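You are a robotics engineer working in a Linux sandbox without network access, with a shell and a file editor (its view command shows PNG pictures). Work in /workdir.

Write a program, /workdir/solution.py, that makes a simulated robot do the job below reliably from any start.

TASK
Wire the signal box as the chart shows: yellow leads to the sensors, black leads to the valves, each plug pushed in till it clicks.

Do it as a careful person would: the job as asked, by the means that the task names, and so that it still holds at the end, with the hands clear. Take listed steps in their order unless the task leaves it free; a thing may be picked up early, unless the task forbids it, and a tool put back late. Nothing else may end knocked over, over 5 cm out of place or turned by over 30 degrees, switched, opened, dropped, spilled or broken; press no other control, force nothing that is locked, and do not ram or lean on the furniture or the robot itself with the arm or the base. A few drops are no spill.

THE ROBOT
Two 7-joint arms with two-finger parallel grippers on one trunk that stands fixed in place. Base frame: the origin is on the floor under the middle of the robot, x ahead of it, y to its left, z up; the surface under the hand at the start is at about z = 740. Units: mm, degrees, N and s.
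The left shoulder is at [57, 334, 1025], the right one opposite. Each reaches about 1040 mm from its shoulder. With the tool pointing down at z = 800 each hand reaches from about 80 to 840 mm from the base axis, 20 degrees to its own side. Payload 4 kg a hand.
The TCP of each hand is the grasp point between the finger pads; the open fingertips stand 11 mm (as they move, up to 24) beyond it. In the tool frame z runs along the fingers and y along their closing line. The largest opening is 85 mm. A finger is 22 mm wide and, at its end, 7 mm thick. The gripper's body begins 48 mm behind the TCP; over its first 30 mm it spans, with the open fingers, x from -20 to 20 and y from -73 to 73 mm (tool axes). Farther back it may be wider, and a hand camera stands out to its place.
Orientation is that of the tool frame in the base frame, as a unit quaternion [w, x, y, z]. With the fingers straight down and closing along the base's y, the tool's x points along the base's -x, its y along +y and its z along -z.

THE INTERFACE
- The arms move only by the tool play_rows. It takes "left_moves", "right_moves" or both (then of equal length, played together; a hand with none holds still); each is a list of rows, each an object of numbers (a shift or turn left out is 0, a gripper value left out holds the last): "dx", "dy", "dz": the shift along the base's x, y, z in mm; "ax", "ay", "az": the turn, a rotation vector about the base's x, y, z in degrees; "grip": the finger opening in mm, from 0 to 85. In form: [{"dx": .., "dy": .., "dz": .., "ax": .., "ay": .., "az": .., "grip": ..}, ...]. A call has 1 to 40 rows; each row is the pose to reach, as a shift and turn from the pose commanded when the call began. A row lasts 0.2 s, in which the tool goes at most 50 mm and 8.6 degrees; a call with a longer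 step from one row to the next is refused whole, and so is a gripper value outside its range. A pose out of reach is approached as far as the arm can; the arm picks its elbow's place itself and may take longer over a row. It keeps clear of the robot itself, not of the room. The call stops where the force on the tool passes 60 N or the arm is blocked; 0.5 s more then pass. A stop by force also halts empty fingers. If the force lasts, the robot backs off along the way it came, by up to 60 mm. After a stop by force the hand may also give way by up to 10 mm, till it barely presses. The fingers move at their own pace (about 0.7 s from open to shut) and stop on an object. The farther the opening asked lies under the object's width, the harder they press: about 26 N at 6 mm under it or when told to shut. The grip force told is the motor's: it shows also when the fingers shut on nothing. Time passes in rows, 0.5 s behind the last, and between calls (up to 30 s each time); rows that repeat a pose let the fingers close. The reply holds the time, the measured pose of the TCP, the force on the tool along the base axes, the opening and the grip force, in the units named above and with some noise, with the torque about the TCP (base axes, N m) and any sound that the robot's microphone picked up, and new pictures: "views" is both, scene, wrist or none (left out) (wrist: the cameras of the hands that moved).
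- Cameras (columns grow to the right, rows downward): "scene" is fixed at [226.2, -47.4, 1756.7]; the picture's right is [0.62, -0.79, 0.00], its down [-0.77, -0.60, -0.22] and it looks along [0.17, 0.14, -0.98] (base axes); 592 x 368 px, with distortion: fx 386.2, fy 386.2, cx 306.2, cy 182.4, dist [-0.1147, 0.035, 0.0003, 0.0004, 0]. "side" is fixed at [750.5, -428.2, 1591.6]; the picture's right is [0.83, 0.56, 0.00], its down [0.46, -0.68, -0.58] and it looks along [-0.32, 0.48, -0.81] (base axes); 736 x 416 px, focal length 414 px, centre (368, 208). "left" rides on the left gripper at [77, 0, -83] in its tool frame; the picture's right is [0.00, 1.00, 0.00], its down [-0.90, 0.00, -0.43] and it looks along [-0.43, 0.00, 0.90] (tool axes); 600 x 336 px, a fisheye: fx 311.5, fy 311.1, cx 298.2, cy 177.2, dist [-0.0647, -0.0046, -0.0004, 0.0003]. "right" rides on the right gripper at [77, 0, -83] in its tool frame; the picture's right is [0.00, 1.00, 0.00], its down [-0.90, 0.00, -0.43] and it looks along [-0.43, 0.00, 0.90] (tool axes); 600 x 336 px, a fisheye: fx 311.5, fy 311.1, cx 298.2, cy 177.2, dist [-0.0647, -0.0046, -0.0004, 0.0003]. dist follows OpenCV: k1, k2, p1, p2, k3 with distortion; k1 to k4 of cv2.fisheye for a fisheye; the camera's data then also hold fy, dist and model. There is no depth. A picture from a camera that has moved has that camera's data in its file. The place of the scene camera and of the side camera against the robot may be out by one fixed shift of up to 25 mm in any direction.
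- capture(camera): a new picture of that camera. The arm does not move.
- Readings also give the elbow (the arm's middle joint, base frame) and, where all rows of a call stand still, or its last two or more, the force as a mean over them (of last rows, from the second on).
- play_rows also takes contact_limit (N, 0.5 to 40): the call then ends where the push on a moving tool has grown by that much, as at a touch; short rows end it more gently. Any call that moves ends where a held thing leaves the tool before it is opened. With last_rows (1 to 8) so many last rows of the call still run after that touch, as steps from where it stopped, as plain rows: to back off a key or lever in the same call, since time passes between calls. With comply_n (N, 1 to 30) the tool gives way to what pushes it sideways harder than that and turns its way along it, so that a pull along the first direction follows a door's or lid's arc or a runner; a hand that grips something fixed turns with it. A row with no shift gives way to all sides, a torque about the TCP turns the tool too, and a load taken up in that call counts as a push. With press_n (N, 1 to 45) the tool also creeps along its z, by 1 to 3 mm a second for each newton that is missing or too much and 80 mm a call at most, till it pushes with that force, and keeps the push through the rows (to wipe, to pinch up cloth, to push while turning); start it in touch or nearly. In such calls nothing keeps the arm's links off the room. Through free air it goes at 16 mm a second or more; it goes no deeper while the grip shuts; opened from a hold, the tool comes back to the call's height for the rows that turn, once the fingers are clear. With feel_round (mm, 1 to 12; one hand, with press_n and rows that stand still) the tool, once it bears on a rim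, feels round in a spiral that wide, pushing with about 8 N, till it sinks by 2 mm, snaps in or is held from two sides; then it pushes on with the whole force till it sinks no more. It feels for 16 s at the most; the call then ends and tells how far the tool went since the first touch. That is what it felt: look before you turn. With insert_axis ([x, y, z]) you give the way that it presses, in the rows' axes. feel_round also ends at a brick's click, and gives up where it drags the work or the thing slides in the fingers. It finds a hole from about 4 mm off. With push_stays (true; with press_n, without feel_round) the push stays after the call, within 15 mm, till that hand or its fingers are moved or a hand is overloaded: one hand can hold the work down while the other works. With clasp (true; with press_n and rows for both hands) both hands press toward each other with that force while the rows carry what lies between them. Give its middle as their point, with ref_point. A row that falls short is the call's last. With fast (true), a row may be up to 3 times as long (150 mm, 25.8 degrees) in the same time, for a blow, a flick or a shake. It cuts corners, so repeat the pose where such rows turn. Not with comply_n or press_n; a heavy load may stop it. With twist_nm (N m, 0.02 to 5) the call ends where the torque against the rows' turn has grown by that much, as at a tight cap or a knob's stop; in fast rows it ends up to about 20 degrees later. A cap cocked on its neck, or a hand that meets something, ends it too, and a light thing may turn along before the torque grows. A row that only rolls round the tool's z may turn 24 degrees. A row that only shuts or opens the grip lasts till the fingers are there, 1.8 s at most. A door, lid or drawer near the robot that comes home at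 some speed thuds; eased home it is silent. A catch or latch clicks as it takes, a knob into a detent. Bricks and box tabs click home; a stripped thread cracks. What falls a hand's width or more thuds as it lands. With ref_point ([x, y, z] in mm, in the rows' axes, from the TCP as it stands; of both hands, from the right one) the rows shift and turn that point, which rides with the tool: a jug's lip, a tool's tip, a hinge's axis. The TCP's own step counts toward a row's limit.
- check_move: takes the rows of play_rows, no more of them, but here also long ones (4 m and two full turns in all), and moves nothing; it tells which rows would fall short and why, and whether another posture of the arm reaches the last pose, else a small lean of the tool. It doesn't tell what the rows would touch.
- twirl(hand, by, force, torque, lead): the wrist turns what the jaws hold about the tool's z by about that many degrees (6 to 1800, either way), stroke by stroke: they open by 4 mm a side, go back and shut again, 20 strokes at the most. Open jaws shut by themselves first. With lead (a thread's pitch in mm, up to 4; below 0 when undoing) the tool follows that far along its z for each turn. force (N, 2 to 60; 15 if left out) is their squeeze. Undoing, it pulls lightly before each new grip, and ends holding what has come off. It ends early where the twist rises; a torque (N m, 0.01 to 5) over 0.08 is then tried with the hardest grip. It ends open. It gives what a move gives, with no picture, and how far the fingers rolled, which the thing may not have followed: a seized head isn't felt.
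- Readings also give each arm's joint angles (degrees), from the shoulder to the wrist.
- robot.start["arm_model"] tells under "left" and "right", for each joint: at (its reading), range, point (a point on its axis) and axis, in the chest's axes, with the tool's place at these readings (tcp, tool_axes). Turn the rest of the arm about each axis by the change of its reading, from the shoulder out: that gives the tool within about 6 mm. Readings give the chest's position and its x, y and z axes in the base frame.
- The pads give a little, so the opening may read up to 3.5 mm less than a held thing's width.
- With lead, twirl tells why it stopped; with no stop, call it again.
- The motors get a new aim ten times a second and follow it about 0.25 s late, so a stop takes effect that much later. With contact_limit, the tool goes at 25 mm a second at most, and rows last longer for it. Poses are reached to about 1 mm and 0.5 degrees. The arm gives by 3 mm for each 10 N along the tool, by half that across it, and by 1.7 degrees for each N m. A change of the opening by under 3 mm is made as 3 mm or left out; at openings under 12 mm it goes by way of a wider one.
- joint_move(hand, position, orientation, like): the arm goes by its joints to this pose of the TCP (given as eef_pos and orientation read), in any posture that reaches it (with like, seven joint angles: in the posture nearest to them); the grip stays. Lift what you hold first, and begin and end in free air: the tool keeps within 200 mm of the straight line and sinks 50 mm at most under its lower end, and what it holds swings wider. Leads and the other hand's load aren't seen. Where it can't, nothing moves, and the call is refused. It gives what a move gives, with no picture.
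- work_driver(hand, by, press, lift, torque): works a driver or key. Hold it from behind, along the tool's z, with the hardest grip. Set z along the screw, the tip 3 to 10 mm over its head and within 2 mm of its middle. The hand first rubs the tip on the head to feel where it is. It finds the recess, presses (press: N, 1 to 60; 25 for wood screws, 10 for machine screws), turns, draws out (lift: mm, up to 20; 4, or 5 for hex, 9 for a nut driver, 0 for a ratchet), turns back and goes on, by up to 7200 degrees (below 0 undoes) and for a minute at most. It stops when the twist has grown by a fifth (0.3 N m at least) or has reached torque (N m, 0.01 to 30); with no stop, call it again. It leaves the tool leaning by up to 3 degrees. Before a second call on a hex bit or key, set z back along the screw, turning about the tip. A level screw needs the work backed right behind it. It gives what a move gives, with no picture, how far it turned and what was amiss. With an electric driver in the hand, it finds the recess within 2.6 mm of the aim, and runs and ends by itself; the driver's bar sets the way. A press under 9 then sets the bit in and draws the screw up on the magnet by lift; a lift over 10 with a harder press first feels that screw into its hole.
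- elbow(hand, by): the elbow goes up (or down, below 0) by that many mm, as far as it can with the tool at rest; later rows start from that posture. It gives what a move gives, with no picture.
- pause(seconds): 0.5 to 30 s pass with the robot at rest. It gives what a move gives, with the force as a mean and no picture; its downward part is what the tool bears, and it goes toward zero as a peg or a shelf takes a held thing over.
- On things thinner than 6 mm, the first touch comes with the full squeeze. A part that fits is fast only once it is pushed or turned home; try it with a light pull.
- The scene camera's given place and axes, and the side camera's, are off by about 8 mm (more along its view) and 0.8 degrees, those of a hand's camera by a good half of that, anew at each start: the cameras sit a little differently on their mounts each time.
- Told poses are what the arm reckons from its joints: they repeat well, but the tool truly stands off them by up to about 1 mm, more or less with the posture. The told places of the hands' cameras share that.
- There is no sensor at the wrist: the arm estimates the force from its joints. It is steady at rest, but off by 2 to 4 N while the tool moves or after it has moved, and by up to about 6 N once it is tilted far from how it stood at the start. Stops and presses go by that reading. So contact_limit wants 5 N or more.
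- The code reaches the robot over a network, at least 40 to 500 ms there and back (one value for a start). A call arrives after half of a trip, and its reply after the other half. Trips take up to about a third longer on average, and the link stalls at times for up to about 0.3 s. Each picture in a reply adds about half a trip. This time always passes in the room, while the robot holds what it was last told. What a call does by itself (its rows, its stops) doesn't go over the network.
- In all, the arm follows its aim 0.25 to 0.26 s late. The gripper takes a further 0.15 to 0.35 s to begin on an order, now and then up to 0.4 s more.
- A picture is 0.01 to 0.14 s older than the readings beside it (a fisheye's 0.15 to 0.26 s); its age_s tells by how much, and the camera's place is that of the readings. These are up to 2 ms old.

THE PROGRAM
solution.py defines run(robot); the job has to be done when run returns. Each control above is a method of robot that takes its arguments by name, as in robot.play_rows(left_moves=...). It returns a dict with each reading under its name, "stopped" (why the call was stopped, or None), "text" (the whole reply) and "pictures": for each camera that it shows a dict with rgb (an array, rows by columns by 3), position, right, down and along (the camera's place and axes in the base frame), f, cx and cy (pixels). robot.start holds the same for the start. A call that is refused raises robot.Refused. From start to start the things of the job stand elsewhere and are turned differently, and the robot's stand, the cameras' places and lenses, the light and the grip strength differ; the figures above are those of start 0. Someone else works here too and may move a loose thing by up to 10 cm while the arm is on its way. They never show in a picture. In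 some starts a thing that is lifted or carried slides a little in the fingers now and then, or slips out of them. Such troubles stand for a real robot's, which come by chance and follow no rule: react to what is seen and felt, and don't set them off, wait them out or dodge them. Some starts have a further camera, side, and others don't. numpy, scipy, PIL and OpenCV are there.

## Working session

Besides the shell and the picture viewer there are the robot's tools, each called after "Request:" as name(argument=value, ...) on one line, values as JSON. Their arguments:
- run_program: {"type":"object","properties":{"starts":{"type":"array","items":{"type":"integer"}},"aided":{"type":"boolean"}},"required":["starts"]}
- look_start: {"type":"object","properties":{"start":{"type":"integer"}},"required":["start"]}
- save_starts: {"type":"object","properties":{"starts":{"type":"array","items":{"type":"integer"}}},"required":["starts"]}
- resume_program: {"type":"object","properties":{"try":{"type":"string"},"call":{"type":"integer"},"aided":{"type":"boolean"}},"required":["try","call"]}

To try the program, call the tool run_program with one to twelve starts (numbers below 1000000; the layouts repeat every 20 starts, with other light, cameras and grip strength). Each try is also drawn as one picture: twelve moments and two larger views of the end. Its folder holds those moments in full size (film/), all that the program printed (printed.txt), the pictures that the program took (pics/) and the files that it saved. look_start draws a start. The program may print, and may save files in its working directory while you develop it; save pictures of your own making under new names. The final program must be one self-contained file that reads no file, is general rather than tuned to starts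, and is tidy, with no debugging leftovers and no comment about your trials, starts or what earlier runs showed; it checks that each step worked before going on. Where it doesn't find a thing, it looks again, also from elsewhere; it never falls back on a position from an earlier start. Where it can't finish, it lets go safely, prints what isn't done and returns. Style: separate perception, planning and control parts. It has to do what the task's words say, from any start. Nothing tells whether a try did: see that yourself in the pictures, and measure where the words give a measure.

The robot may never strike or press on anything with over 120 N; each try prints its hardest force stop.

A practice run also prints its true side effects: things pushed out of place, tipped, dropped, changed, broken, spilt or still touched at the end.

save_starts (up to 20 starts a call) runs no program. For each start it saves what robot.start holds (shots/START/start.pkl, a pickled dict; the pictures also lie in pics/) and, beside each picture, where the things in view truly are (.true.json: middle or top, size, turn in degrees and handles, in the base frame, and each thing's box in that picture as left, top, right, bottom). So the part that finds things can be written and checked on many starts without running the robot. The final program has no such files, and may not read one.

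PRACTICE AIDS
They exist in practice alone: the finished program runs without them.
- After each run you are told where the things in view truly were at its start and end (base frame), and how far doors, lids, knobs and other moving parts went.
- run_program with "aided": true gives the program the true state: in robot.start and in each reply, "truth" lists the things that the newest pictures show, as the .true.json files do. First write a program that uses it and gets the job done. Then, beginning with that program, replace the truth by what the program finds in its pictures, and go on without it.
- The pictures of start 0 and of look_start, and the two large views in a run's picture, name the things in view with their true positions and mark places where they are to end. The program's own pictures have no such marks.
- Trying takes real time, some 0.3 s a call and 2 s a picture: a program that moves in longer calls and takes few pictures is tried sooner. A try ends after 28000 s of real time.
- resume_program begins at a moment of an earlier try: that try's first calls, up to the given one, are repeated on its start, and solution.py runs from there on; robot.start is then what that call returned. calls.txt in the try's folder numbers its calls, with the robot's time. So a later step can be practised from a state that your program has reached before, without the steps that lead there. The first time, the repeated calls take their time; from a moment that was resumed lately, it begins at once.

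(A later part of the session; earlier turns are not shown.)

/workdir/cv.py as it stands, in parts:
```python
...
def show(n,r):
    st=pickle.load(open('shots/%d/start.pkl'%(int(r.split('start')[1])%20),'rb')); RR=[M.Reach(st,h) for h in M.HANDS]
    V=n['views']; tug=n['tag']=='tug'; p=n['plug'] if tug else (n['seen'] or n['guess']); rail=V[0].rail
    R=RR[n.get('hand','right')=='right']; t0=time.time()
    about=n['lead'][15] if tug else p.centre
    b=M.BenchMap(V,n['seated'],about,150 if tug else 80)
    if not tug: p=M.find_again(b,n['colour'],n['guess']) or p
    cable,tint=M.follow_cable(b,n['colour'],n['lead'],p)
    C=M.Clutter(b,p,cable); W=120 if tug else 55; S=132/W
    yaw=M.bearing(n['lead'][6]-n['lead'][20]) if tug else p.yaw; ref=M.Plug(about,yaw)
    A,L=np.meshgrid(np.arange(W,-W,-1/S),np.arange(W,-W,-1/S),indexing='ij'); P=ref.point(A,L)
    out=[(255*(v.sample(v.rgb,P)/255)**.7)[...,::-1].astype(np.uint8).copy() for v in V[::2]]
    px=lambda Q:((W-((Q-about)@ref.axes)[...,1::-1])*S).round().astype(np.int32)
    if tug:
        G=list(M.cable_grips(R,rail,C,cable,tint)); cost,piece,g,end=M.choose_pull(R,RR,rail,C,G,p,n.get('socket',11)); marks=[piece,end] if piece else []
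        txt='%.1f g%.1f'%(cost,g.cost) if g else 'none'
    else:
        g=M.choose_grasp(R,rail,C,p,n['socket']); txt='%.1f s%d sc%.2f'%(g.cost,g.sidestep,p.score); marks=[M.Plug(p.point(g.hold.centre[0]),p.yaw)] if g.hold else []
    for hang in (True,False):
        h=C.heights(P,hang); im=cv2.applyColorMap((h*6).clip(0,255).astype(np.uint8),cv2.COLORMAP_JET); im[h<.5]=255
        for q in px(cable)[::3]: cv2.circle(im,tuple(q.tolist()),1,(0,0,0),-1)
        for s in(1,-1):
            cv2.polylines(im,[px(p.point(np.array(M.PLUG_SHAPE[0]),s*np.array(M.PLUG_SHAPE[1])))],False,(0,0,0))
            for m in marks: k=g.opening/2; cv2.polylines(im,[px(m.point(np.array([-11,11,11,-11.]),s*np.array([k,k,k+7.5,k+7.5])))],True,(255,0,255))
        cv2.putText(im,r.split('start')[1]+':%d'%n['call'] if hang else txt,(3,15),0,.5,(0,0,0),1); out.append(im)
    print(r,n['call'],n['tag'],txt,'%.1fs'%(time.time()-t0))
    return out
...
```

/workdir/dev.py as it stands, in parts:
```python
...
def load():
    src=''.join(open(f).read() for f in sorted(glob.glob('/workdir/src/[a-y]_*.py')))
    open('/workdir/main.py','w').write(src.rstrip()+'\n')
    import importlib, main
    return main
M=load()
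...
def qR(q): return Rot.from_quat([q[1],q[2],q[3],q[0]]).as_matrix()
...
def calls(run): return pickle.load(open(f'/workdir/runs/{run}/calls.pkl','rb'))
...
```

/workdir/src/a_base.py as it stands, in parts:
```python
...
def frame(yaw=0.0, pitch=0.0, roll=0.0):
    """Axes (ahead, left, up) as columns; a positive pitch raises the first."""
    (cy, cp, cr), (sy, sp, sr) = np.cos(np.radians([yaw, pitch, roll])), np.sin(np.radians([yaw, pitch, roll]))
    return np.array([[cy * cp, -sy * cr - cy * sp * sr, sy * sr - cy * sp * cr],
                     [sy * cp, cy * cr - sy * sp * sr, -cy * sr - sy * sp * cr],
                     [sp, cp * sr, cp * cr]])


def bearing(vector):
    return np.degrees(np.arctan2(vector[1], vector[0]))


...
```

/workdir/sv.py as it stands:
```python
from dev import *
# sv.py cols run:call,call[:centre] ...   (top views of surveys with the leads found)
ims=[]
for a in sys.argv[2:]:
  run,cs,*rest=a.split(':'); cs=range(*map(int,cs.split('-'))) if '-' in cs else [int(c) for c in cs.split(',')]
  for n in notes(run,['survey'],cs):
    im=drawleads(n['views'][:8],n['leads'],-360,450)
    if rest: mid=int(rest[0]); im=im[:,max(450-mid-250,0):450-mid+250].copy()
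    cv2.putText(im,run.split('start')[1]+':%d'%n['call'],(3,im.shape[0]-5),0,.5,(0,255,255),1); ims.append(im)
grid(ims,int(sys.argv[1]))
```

```bash
cd /workdir && python - <<'E'
import pickle, numpy as np
np.set_printoptions(precision=1, suppress=True, linewidth=200)
C = pickle.load(open("runs/013_start5/calls.pkl","rb"))
for i in (59,60,61,62,174,175,176,243,244):
    c=C[i]; print(i,np.array(c["left_eef_pos"]),np.array(c["left_joint angles"]),np.array(c["left_elbow"]),c["stopped"],c["args"].get("left_moves",[{}])[-1])
print(C[62]["text"][:1800])
E
python sv.py 2 013_start5:25,45,167,303
```

```text
59 [550.5 116.3 850.6] [  60.5   85.1  110.5   87.   -85.8  108.5 -175.7] [ 278.9  -27.9 1054.9] None {'dx': 44.993355684700646, 'dy': -40.584871852494445, 'dz': 0.2020908166995241, 'ax': -6.167972315786867, 'ay': 14.669408990967481, 'az': 0.19183193293652248, 'grip': 85.0}
60 [550.3 115.9 850.7] [  60.5   85.   110.4   87.   -85.8  108.4 -175.2] [ 279.   -29.1 1056. ] None {'dx': 27.912807075224464, 'dy': -84.7962685719061, 'dz': 0.002090816699478637, 'ax': 2.153162512796687, 'ay': -5.554596740620456, 'az': -0.009541356982207622, 'grip': 85.0}
61 [550.1 113.9 850.1] [  61.1   85.1  110.5   87.4  -85.8  108.  -175.5] [ 274.9  -31.  1053.9] None {'dx': 4.366498927041448, 'dy': -42.71638000060682, 'dz': 2.7675353164019043, 'ax': 6.101378297062819, 'ay': -14.644358142319792, 'az': -0.6217655026766296, 'grip': 17.0}
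62 [549.8 112.1 850.3] [  61.7   85.2  110.6   88.1  -86.1  107.5 -175.4] [ 271.9  -33.  1053.9] None {'dx': 4.56649892704138, 'dy': -40.71638000060682, 'dz': 3.367535316401927, 'ax': 5.898599088270672, 'ay': -14.21775185000658, 'az': -0.6249887511504802, 'grip': 17.0}
174 [445.3  58.1 850.9] [  60.5   69.6   78.1   73.5  -59.4  108.5 -161. ] [ 264.   -10.  1165.2] None {'dx': -17.29045759913072, 'dy': 58.24885404574048, 'dz': 0.30209081669954685, 'ax': 4.260705341212391, 'ay': 32.520393801250265, 'az': 0.13584483224593924, 'grip': 85.0}
175 [501.2  63.  850.2] [  63.1   85.2  109.9   82.7  -85.5  117.4 -175.2] [ 263.1  -38.2 1054. ] None {'dx': 79.46953245641538, 'dy': 6.17872396540222, 'dz': -0.6739394898914952, 'ax': 4.283327902683472, 'ay': -24.547354764017264, 'az': 35.013742874765086, 'grip': 13.0}
176 [500.5  62.3 851.6] [  63.2   85.   109.9   82.7  -85.4  117.4 -175.2] [ 262.1  -38.  1055. ] None {'dx': 23.569532456415402, 'dy': 1.2787239654022216, 'dz': 0.026060510108436574, 'ax': 1.5145027671462736, 'ay': -7.195348711758812, 'az': 10.395890801322405, 'grip': 13.0}
243 [471.1  75.  850.9] [  67.7   87.4  114.3   94.4  -85.   117.5 -175.5] [ 233.   -54.1 1038. ] None {'dx': -60.598735962745366, 'dy': -79.29383170939649, 'dz': 0.8671104765485325, 'ax': 8.900428929431463, 'ay': -10.571719500719665, 'az': 31.825195065288977, 'grip': 13.0}
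244 [471.1  75.  850.9] [  67.7   87.4  114.3   94.4  -85.   117.5 -175.5] [ 233.   -54.1 1038. ] None {'dx': -60.69873596274539, 'dy': -79.29383170939649, 'dz': 0.8671104765485325, 'ax': 8.900428929431463, 'ay': -10.571719500719665, 'az': 31.825195065288977, 'grip': 13.0}
time: 235.5
left_eef_pos: [549.8, 112.1, 850.3]
left_orientation: [0.028, -0.203, 0.979, 0.004]
left_wrist_force: [1.0, -0.9, 0.5]
left_torque: [0.26, -0.01, 0.15]
left_width: 17.5
left_grip_force: 0.1
left_joint angles: [61.7, 85.2, 110.6, 88.1, -86.1, 107.5, -175.4]
left_elbow: [271.9, -33.0, 1053.9]
left hand out of reach, approached as far as the arm can: row 1 (row 1: joint 7 at its end (1 is at the shoulder); short by 12.0 mm and 5.0 degrees)
right_eef_pos: [419.7, -480.0, 1080.3]
right_orientation: [-0.001, -0.003, 1.0, 0.001]
right_wrist_force: [1.0, 1.1, -0.2]
right_torque: [-0.3, 0.21, 0.04]
right_width: 85.2
right_grip_force: 0.0
right_joint angles: [-73.2, 37.5, -92.2, 86.4, 37.5, 94.3, 163.9]
right_elbow: [121.2, -574.1, 1362.9]
left joints allow a turn about the tool's z of: [350.0, 0.0]
chest position: [-0.2, -0.0, 1024.8]
chest axes: [[1.0, 0.0, 0.0], [0.0, 1.0, 0.0], [0.0, 0.0, 1.0]]
```

View /workdir/tmp/a.png

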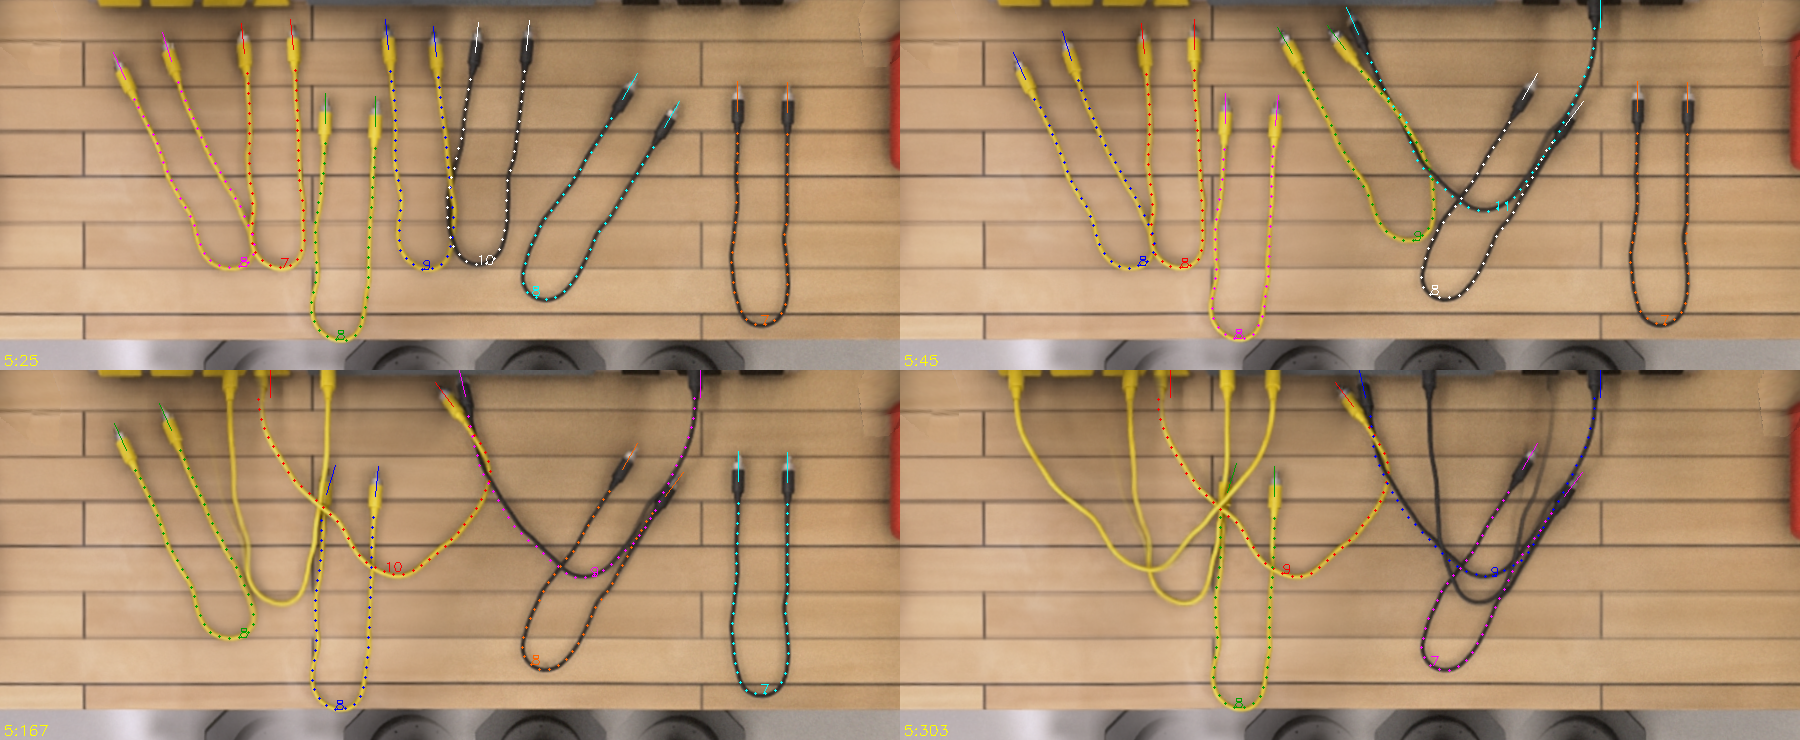

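```bash
cd /workdir && python - <<'E'
import pickle, numpy as np
from dev import *
np.set_printoptions(precision=0, suppress=True, linewidth=200)
def show(r,h,idx):
    C = pickle.load(open(f"runs/{r}/calls.pkl","rb"))
    for i in idx:
        c=C[i]; R=qR(c[h+"_orientation"]); yaw=M.bearing(np.cross(R[:,1],M.UP)); pitch=np.degrees(np.arcsin(R[:,2]@M.frame(yaw)[:,0]))
        print(i,np.array(c[h+"_eef_pos"]),"y%4.0f p%4.0f"%(yaw,pitch),np.array(c[h+"_joint angles"]),np.array(c[h+"_elbow"]),len(c["args"].get(h+"_moves",[])),[l[:150] for l in c["text"].split("\n") if "reach" in l or "short" in l])
show("013_start5","left",range(40,68))
for r in ("013_start1","013_start3","013_start4","013_start5","012_start0","012_start9"):
    C = pickle.load(open(f"runs/{r}/calls.pkl","rb"))
    for h in ("left","right"):
        J = np.array([c[h+"_joint angles"] for c in C]); 
        print(r,h[0],"min",J.min(0),"max",J.max(0), [i for i,c in enumerate(C) if h+" hand out of reach" in c["text"]])
E
```

```text
40 [ 420.  480. 1080.] y  -0 p   0 [  34.   30.   92.   90.  -31.   92. -121.] [ 248.  218. 1384.] 0 []
41 [465. 379. 940.] y  -0 p -15 [  36.   51.   81.   90.  -39.   92. -132.] [ 336.  146. 1285.] 7 []
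42 [463. 185. 940.] y  -0 p -15 [  56.   54.   81.   86.  -46.   99. -154.] [ 261.   53. 1270.] 7 []
43 [344. 380. 941.] y  -0 p -15 [  47.   41.   89.  112.  -31.   81. -125.] [ 261.  131. 1337.] 8 []
44 [344. 186. 940.] y  -0 p -15 [  74.   48.   93.  109.  -41.   92. -149.] [ 158.   26. 1300.] 7 []
45 [344. 186. 940.] y  -0 p -15 [  74.   48.   93.  109.  -41.   92. -149.] [ 158.   27. 1300.] 0 []
46 [534. 132. 851.] y  24 p   8 [  68.   68.   91.   97.  -69.   80. -175.] [ 215.  -32. 1174.] 8 []
47 [551. 118. 851.] y  24 p   2 [  60.   85.  111.   87.  -86.  109. -175.] [ 280.  -28. 1054.] 5 ['left hand out of reach, approached as far as the arm can: row 2 (row 2: joint 7 at its end (1 is at the shoulder); short by 18.0 mm and 5.0 degrees)']
48 [551. 116. 851.] y  24 p   2 [  60.   85.  111.   87.  -86.  109. -175.] [ 280.  -28. 1055.] 5 ['left hand out of reach, approached as far as the arm can: row 1 (row 1: joint 7 at its end (1 is at the shoulder); short by 29.0 mm and 2.0 degrees)']
49 [447.  86. 850.] y  26 p   8 [  78.   90.  118.  106.  -82.  109. -176.] [ 165.  -78. 1020.] 5 []
50 [451.  84. 850.] y  26 p   7 [  74.   95.  124.  104.  -86.  117. -176.] [192. -68. 985.] 5 ['left hand out of reach, approached as far as the arm can: row 1 (row 1: joint 6, 7 at its end (1 is at the shoulder); short by 15.0 mm and 4.0 degrees']
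51 [450.  82. 850.] y  26 p   7 [  74.   94.  124.  104.  -86.  117. -175.] [190. -69. 986.] 5 ['left hand out of reach, approached as far as the arm can: row 1 (row 1: joint 6, 7 at its end (1 is at the shoulder); short by 34.0 mm and 1.0 degrees']
52 [450.  81. 850.] y  26 p   6 [  74.   94.  124.  104.  -86.  118. -175.] [194. -68. 989.] 7 ['left hand out of reach, approached as far as the arm can: row 1 (row 1: joint 6, 7 at its end (1 is at the shoulder); short by 10.0 mm and 6.0 degrees']
53 [464. 381. 941.] y  -0 p -15 [  36.   59.   92.   90.  -46.  100. -124.] [ 360.  125. 1238.] 15 []
54 [463. 185. 940.] y  -0 p -15 [  57.   59.   90.   86.  -51.  104. -149.] [ 268.   31. 1235.] 7 []
55 [345. 380. 941.] y  -0 p -15 [  47.   49.   97.  112.  -36.   87. -117.] [ 287.  103. 1297.] 8 []
56 [344. 186. 941.] y  -0 p -15 [  73.   57.  101.  108.  -46.  100. -141.] [ 174.   -6. 1251.] 7 []
57 [343. 185. 941.] y  -0 p -15 [  73.   56.  101.  108.  -46.  100. -141.] [ 174.   -6. 1252.] 0 []
58 [534. 132. 850.] y  24 p   8 [  68.   75.   98.   97.  -75.   88. -173.] [ 225.  -43. 1130.] 8 []
59 [550. 116. 851.] y  24 p   2 [  60.   85.  110.   87.  -86.  108. -176.] [ 279.  -28. 1055.] 5 ['left hand out of reach, approached as far as the arm can: row 2 (row 2: joint 7 at its end (1 is at the shoulder); short by 18.0 mm and 5.0 degrees)']
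60 [550. 116. 851.] y  23 p   2 [  60.   85.  110.   87.  -86.  108. -175.] [ 279.  -29. 1056.] 5 ['left hand out of reach, approached as far as the arm can: row 1 (row 1: joint 7 at its end (1 is at the shoulder); short by 29.0 mm and 2.0 degrees)']
61 [550. 114. 850.] y  23 p   3 [  61.   85.  110.   87.  -86.  108. -176.] [ 275.  -31. 1054.] 8 ['left hand out of reach, approached as far as the arm can: row 1 (row 1: joint 7 at its end (1 is at the shoulder); short by 12.0 mm and 5.0 degrees)']
62 [550. 112. 850.] y  23 p   3 [  62.   85.  111.   88.  -86.  108. -175.] [ 272.  -33. 1054.] 8 ['left hand out of reach, approached as far as the arm can: row 1 (row 1: joint 7 at its end (1 is at the shoulder); short by 12.0 mm and 5.0 degrees)']
63 [464. 380. 941.] y  -0 p -15 [  36.   59.   92.   90.  -47.  100. -123.] [ 360.  123. 1236.] 15 []
64 [464. 185. 940.] y  -0 p -15 [  57.   60.   91.   86.  -52.  106. -148.] [ 272.   29. 1228.] 7 []
65 [344. 380. 941.] y   0 p -15 [  47.   49.   98.  113.  -36.   87. -116.] [ 289.  100. 1294.] 8 []
66 [344. 186. 941.] y  -0 p -15 [  73.   57.  102.  109.  -46.  101. -140.] [ 176.   -7. 1249.] 7 []
67 [344. 186. 941.] y  -0 p -15 [  73.   57.  102.  109.  -46.  101. -140.] [ 176.   -7. 1249.] 0 []
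013_start1 l min [ -74.   22. -109.   39.   20.   27.   39.] max [ 24.  79. -21. 116. 122. 111. 175.] []
013_start1 r min [ -74.   27. -103.   38.   26.   32.   47.] max [ 23.  77. -20. 108. 106. 111. 175.] []
013_start3 l min [ -74.   23. -109.   37.   12.  -10.   69.] max [ 62.  75.  50. 105.  73. 110. 171.] []
013_start3 r min [-74.  32. -99.  38.  32.  40.  51.] max [ 18.  76. -43. 112. 118. 108. 176.] []
013_start4 l min [ -74.   28. -109.   38.   17.    8.   58.] max [ 48.  74.  25. 102.  88. 110. 175.] []
013_start4 r min [ -73.   36. -105.   40.   32.   30.    8.] max [ 15.  89. -37. 118. 118. 111. 175.] [27, 48]
013_start5 l min [  12.   26.   40.   67. -125.   21. -176.] max [ 84.  95. 124. 142. -21. 118. -86.] [47, 48, 50, 51, 52, 59, 60, 61, 62, 69, 70, 71, 72, 79, 80, 81, 82, 129, 130, 131, 132, 139, 140, 141, 142, 149, 150, 168, 169, 170, 175, 176, 182, 183, 184, 189, 190, 237, 238, 240, 241, 242, 243, 244, 250, 251, 252, 257, 258]
013_start5 r min [ -73.   27. -109.   53.   23.   28.   40.] max [ 34.  71. -26. 121. 104. 107. 175.] []
012_start0 l min [-74.  23. -92.  43.  22.  21.  35.] max [ 35.  67. -32. 131. 117.  94. 167.] []
012_start0 r min [-74.  20. -91.  59.  23.  24.  38.] max [ 21.  66. -29. 135. 119.  93. 167.] []
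012_start9 l min [ -74.   25. -108.   38.   10.    4.   64.] max [ 67.  73.  39. 106.  72. 106. 172.] []
012_start9 r min [-74.  18. -91.  41.  11.  27.  25.] max [ 27.  70. -25. 134. 127. 100. 174.] []
```

```bash
cd /workdir && python - <<'E'
import pickle, numpy as np
np.set_printoptions(precision=0, suppress=True, linewidth=200)
for s in range(20):
    st=pickle.load(open(f"shots/{s}/start.pkl","rb"))
    print(s,np.array(st["left_eef_pos"]),np.array(st["left_joint angles"]),np.array(st["left_elbow"]),"|",np.array(st["right_joint angles"]),np.array(st["right_elbow"]), np.array(st["chest position"]))
st=pickle.load(open(f"shots/0/start.pkl","rb")); print(st["arm_model"])
C = pickle.load(open(f"runs/013_start5/calls.pkl","rb")); print(np.array(C[0]["left_joint angles"]))
E
```

```text
0 [ 407.  213. 1117.] [-36.  23. -80.  84.  22.  91. 137.] [ 180.  431. 1416.] | [-29.  30. -67.  80.  28.  88. 143.] [ 237. -437. 1391.] [   0.    0. 1025.]
1 [ 459.  291. 1076.] [-37.  22. -62.  85.  20.  84. 155.] [ 179.  431. 1416.] | [ -3.  21. -42.  85.  14.  80. 140.] [ 204. -344. 1420.] [   0.   -0. 1025.]
2 [ 446.  110. 1098.] [ 13.  20. -26.  74.   8.  87. 143.] [ 200.  305. 1421.] | [-20.  18. -58.  84.  15.  86. 143.] [ 175. -382. 1426.] [  -0.    0. 1025.]
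3 [ 448.  106. 1037.] [  9.  23. -31.  83.  12.  77. 139.] [ 219.  311. 1414.] | [-27.  19. -64.  90.  17.  82. 142.] [ 174. -398. 1424.] [  -0.   -0. 1025.]
4 [ 507.  197. 1018.] [ -7.  28. -38.  82.  17.  76. 149.] [ 249.  361. 1400.] | [-38.  32. -76.  88.  32.  84. 141.] [ 228. -474. 1383.] [  -0.    0. 1025.]
5 [ 513.  360. 1066.] [  31.   26.   56.   80.  -21.   86. -156.] [ 223.  240. 1402.] | [  5.  33. -34.  70.  18.  82. 142.] [ 287. -316. 1379.] [  -0.   -0. 1025.]
6 [ 430.  163. 1068.] [ -5.  17. -39.  86.  11.  80. 145.] [ 179.  347. 1428.] | [-25.  33. -65.  84.  30.  82. 140.] [ 259. -434. 1381.] [  -0.    0. 1025.]
7 [ 436.  148. 1073.] [  8.  16. -24.  84.   6.  81. 148.] [ 176.  319. 1429.] | [-41.  35. -85.  82.  35.  94. 139.] [ 230. -492. 1374.] [   0.    0. 1025.]
8 [ 431.  160. 1069.] [-17.  23. -61.  85.  20.  83. 135.] [ 213.  385. 1413.] | [-36.  34. -81.  81.  34.  92. 139.] [ 241. -477. 1375.] [   0.   -0. 1025.]
9 [ 453.   80. 1029.] [ 16.  25. -25.  81.  10.  77. 139.] [ 227.  287. 1409.] | [-44.  31. -81.  84.  30.  91. 144.] [ 205. -482. 1390.] [   0.   -0. 1025.]
10 [ 512.  182. 1026.] [ -8.  30. -43.  79.  20.  79. 145.] [ 262.  364. 1392.] | [-36.  30. -73.  85.  29.  86. 144.] [ 222. -462. 1390.] [  -0.   -0. 1025.]
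11 [ 473.  268. 1044.] [ -9.  17. -24.  88.   7.  76. 164.] [ 181.  355. 1427.] | [-16.  31. -54.  79.  24.  83. 143.] [ 260. -395. 1390.] [   0.    0. 1025.]
12 [ 435.  150. 1084.] [-14.  24. -60.  82.  20.  86. 135.] [ 218.  378. 1412.] | [-31.  21. -74.  83.  21.  91. 139.] [ 180. -415. 1419.] [   0.   -0. 1025.]
13 [ 465.  280. 1067.] [ -9.  15. -21.  86.   5.  80. 168.] [ 164.  352. 1432.] | [  8.  20. -30.  76.  10.  87. 142.] [ 201. -316. 1421.] [  -0.   -0. 1025.]
14 [ 429.  165. 1091.] [ -5.  16. -40.  83.  10.  84. 146.] [ 174.  347. 1430.] | [-46.  29. -82.  83.  29.  92. 146.] [ 192. -482. 1394.] [  -0.   -0. 1025.]
15 [ 501.  210. 1028.] [ -8.  25. -36.  82.  15.  77. 152.] [ 234.  362. 1407.] | [-24.  31. -64.  80.  28.  86. 142.] [ 250. -426. 1388.] [   0.   -0. 1025.]
16 [ 446.  115. 1067.] [ 10.  20. -28.  80.  10.  82. 142.] [ 203.  311. 1420.] | [-44.  33. -84.  85.  33.  91. 141.] [ 216. -494. 1380.] [  -0.    0. 1025.]
17 [ 438.  140. 1054.] [  0.  20. -38.  85.  12.  79. 142.] [ 199.  337. 1422.] | [ -7.  20. -44.  86.  14.  80. 142.] [ 194. -353. 1423.] [   0.    0. 1025.]
18 [ 440.  132. 1080.] [  9.  18. -26.  80.   8.  83. 145.] [ 187.  316. 1426.] | [-39.  32. -76.  88.  31.  84. 142.] [ 225. -476. 1384.] [   0.   -0. 1025.]
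19 [ 429.  165. 1067.] [-10.  19. -48.  86.  14.  81. 142.] [ 188.  361. 1424.] | [ -7.  18. -44.  82.  13.  85. 143.] [ 185. -353. 1426.] [   0.   -0. 1025.]
{'left': {'at': [-36.11, 22.65, -80.19, 84.33, 22.35, 91.43, 137.34], 'range': [[-175.0, 175.0], [-126.0, 126.0], [-175.0, 175.0], [2.0, 145.0], [-175.0, 175.0], [-117.0, 117.0], [-175.0, 175.0]], 'point': [[60.0, 330.0, -128.4], [56.8, 334.3, 0.0], [118.5, 387.2, 194.2], [179.9, 430.7, 390.7], [329.1, 285.2, 398.5], [406.9, 213.3, 401.3], [406.9, 213.2, 233.8]], 'axis': [[0.0, 0.0, -1.0], [-0.5894, 0.8079, 0.0], [0.3111, 0.227, 0.9229], [0.6342, 0.6736, -0.3795], [0.7351, -0.6775, 0.0258], [0.6777, 0.7353, 0.0007], [0.0011, 0.0, -1.0]], 'slides': [False, False, False, False, False, False, False], 'tcp': [407.1, 213.2, 91.8], 'tool_axes': [[-1.0, 0.0, -0.0011], [0.0, 1.0, 0.0], [0.0011, 0.0, -1.0]]}, 'right': {'at': [-28.56, 30.21, -67.35, 79.56, 27.69, 88.0, 143.28], 'range': [[-175.0, 175.0], [-126.0, 126.0], [-175.0, 175.0], [2.0, 145.0], [-175.0, 175.0], [-117.0, 117.0], [-175.0, 175.0]], 'point': [[60.0, -330.0, -128.4], [57.4, -334.7, 0.0], [147.3, -390.9, 181.8], [237.0, -436.9, 366.6], [400.8, -307.9, 362.5], [485.6, -244.5, 358.9], [485.6, -244.3, 191.4]], 'axis': [[0.0, 0.0, 1.0], [0.4781, 0.8783, 0.0], [-0.4419, 0.2405, -0.8642], [-0.5163, 0.7196, 0.4643], [-0.8015, -0.597, 0.034], [-0.5974, 0.802, -0.0002], [-0.0009, -0.0004, 1.0]], 'slides': [False, False, False, False, False, False, False], 'tcp': [485.8, -244.3, 49.4], 'tool_axes': [[-1.0, 0.0006, -0.0009], [0.0006, 1.0, 0.0004], [0.0009, 0.0004, -1.0]]}}
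[  31.   26.   56.   80.  -21.   86. -156.]
```

```bash
cd /workdir && python sv.py 3 013_start4:25,46,66,193,212,269,342,360,414:-180
```

```text
(no output)
```

View /workdir/tmp/a.png

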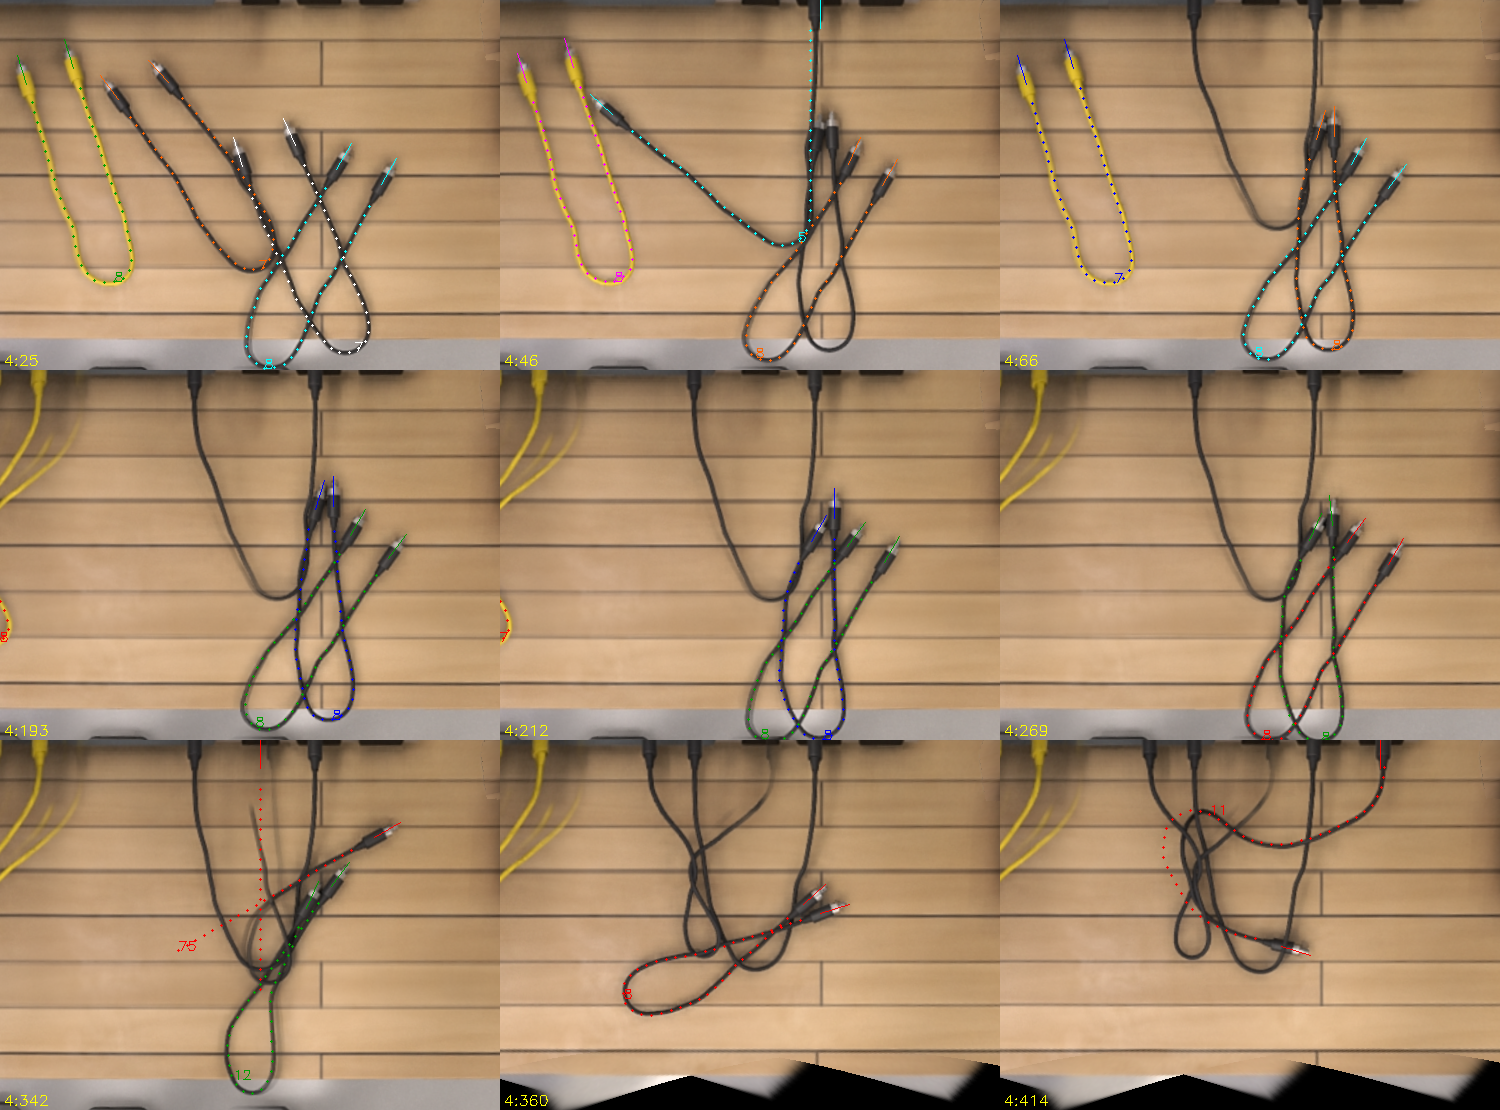

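```bash
cd /workdir && sed -i 's/150 if tug else 80/190 if tug else 80/; s/for v in V\[::2\]\]/for v in V[:3:2]]/' cv.py && python cv.py 013_start4:197,201,216,220,273,311,364,368,383,387,418,422
```

```text
013_start4 197 close 30.7 s23 sc0.47 1.9s
013_start4 201 tug 8.9 g2.0 1.8s
013_start4 216 close 15.2 s23 sc0.68 1.6s
013_start4 220 tug 19.3 g12.3 1.9s
013_start4 273 close 16.3 s15 sc0.64 1.3s
013_start4 311 tug 10.9 g6.7 1.9s
013_start4 364 close 22.6 s-15 sc0.71 1.6s
013_start4 368 tug 6.7 g2.2 2.0s
013_start4 383 close 24.8 s0 sc0.57 1.5s
013_start4 387 tug 8.4 g2.6 1.8s
013_start4 418 close 19.1 s-23 sc0.71 1.2s
013_start4 422 tug 34.7 g11.7 1.6s
```

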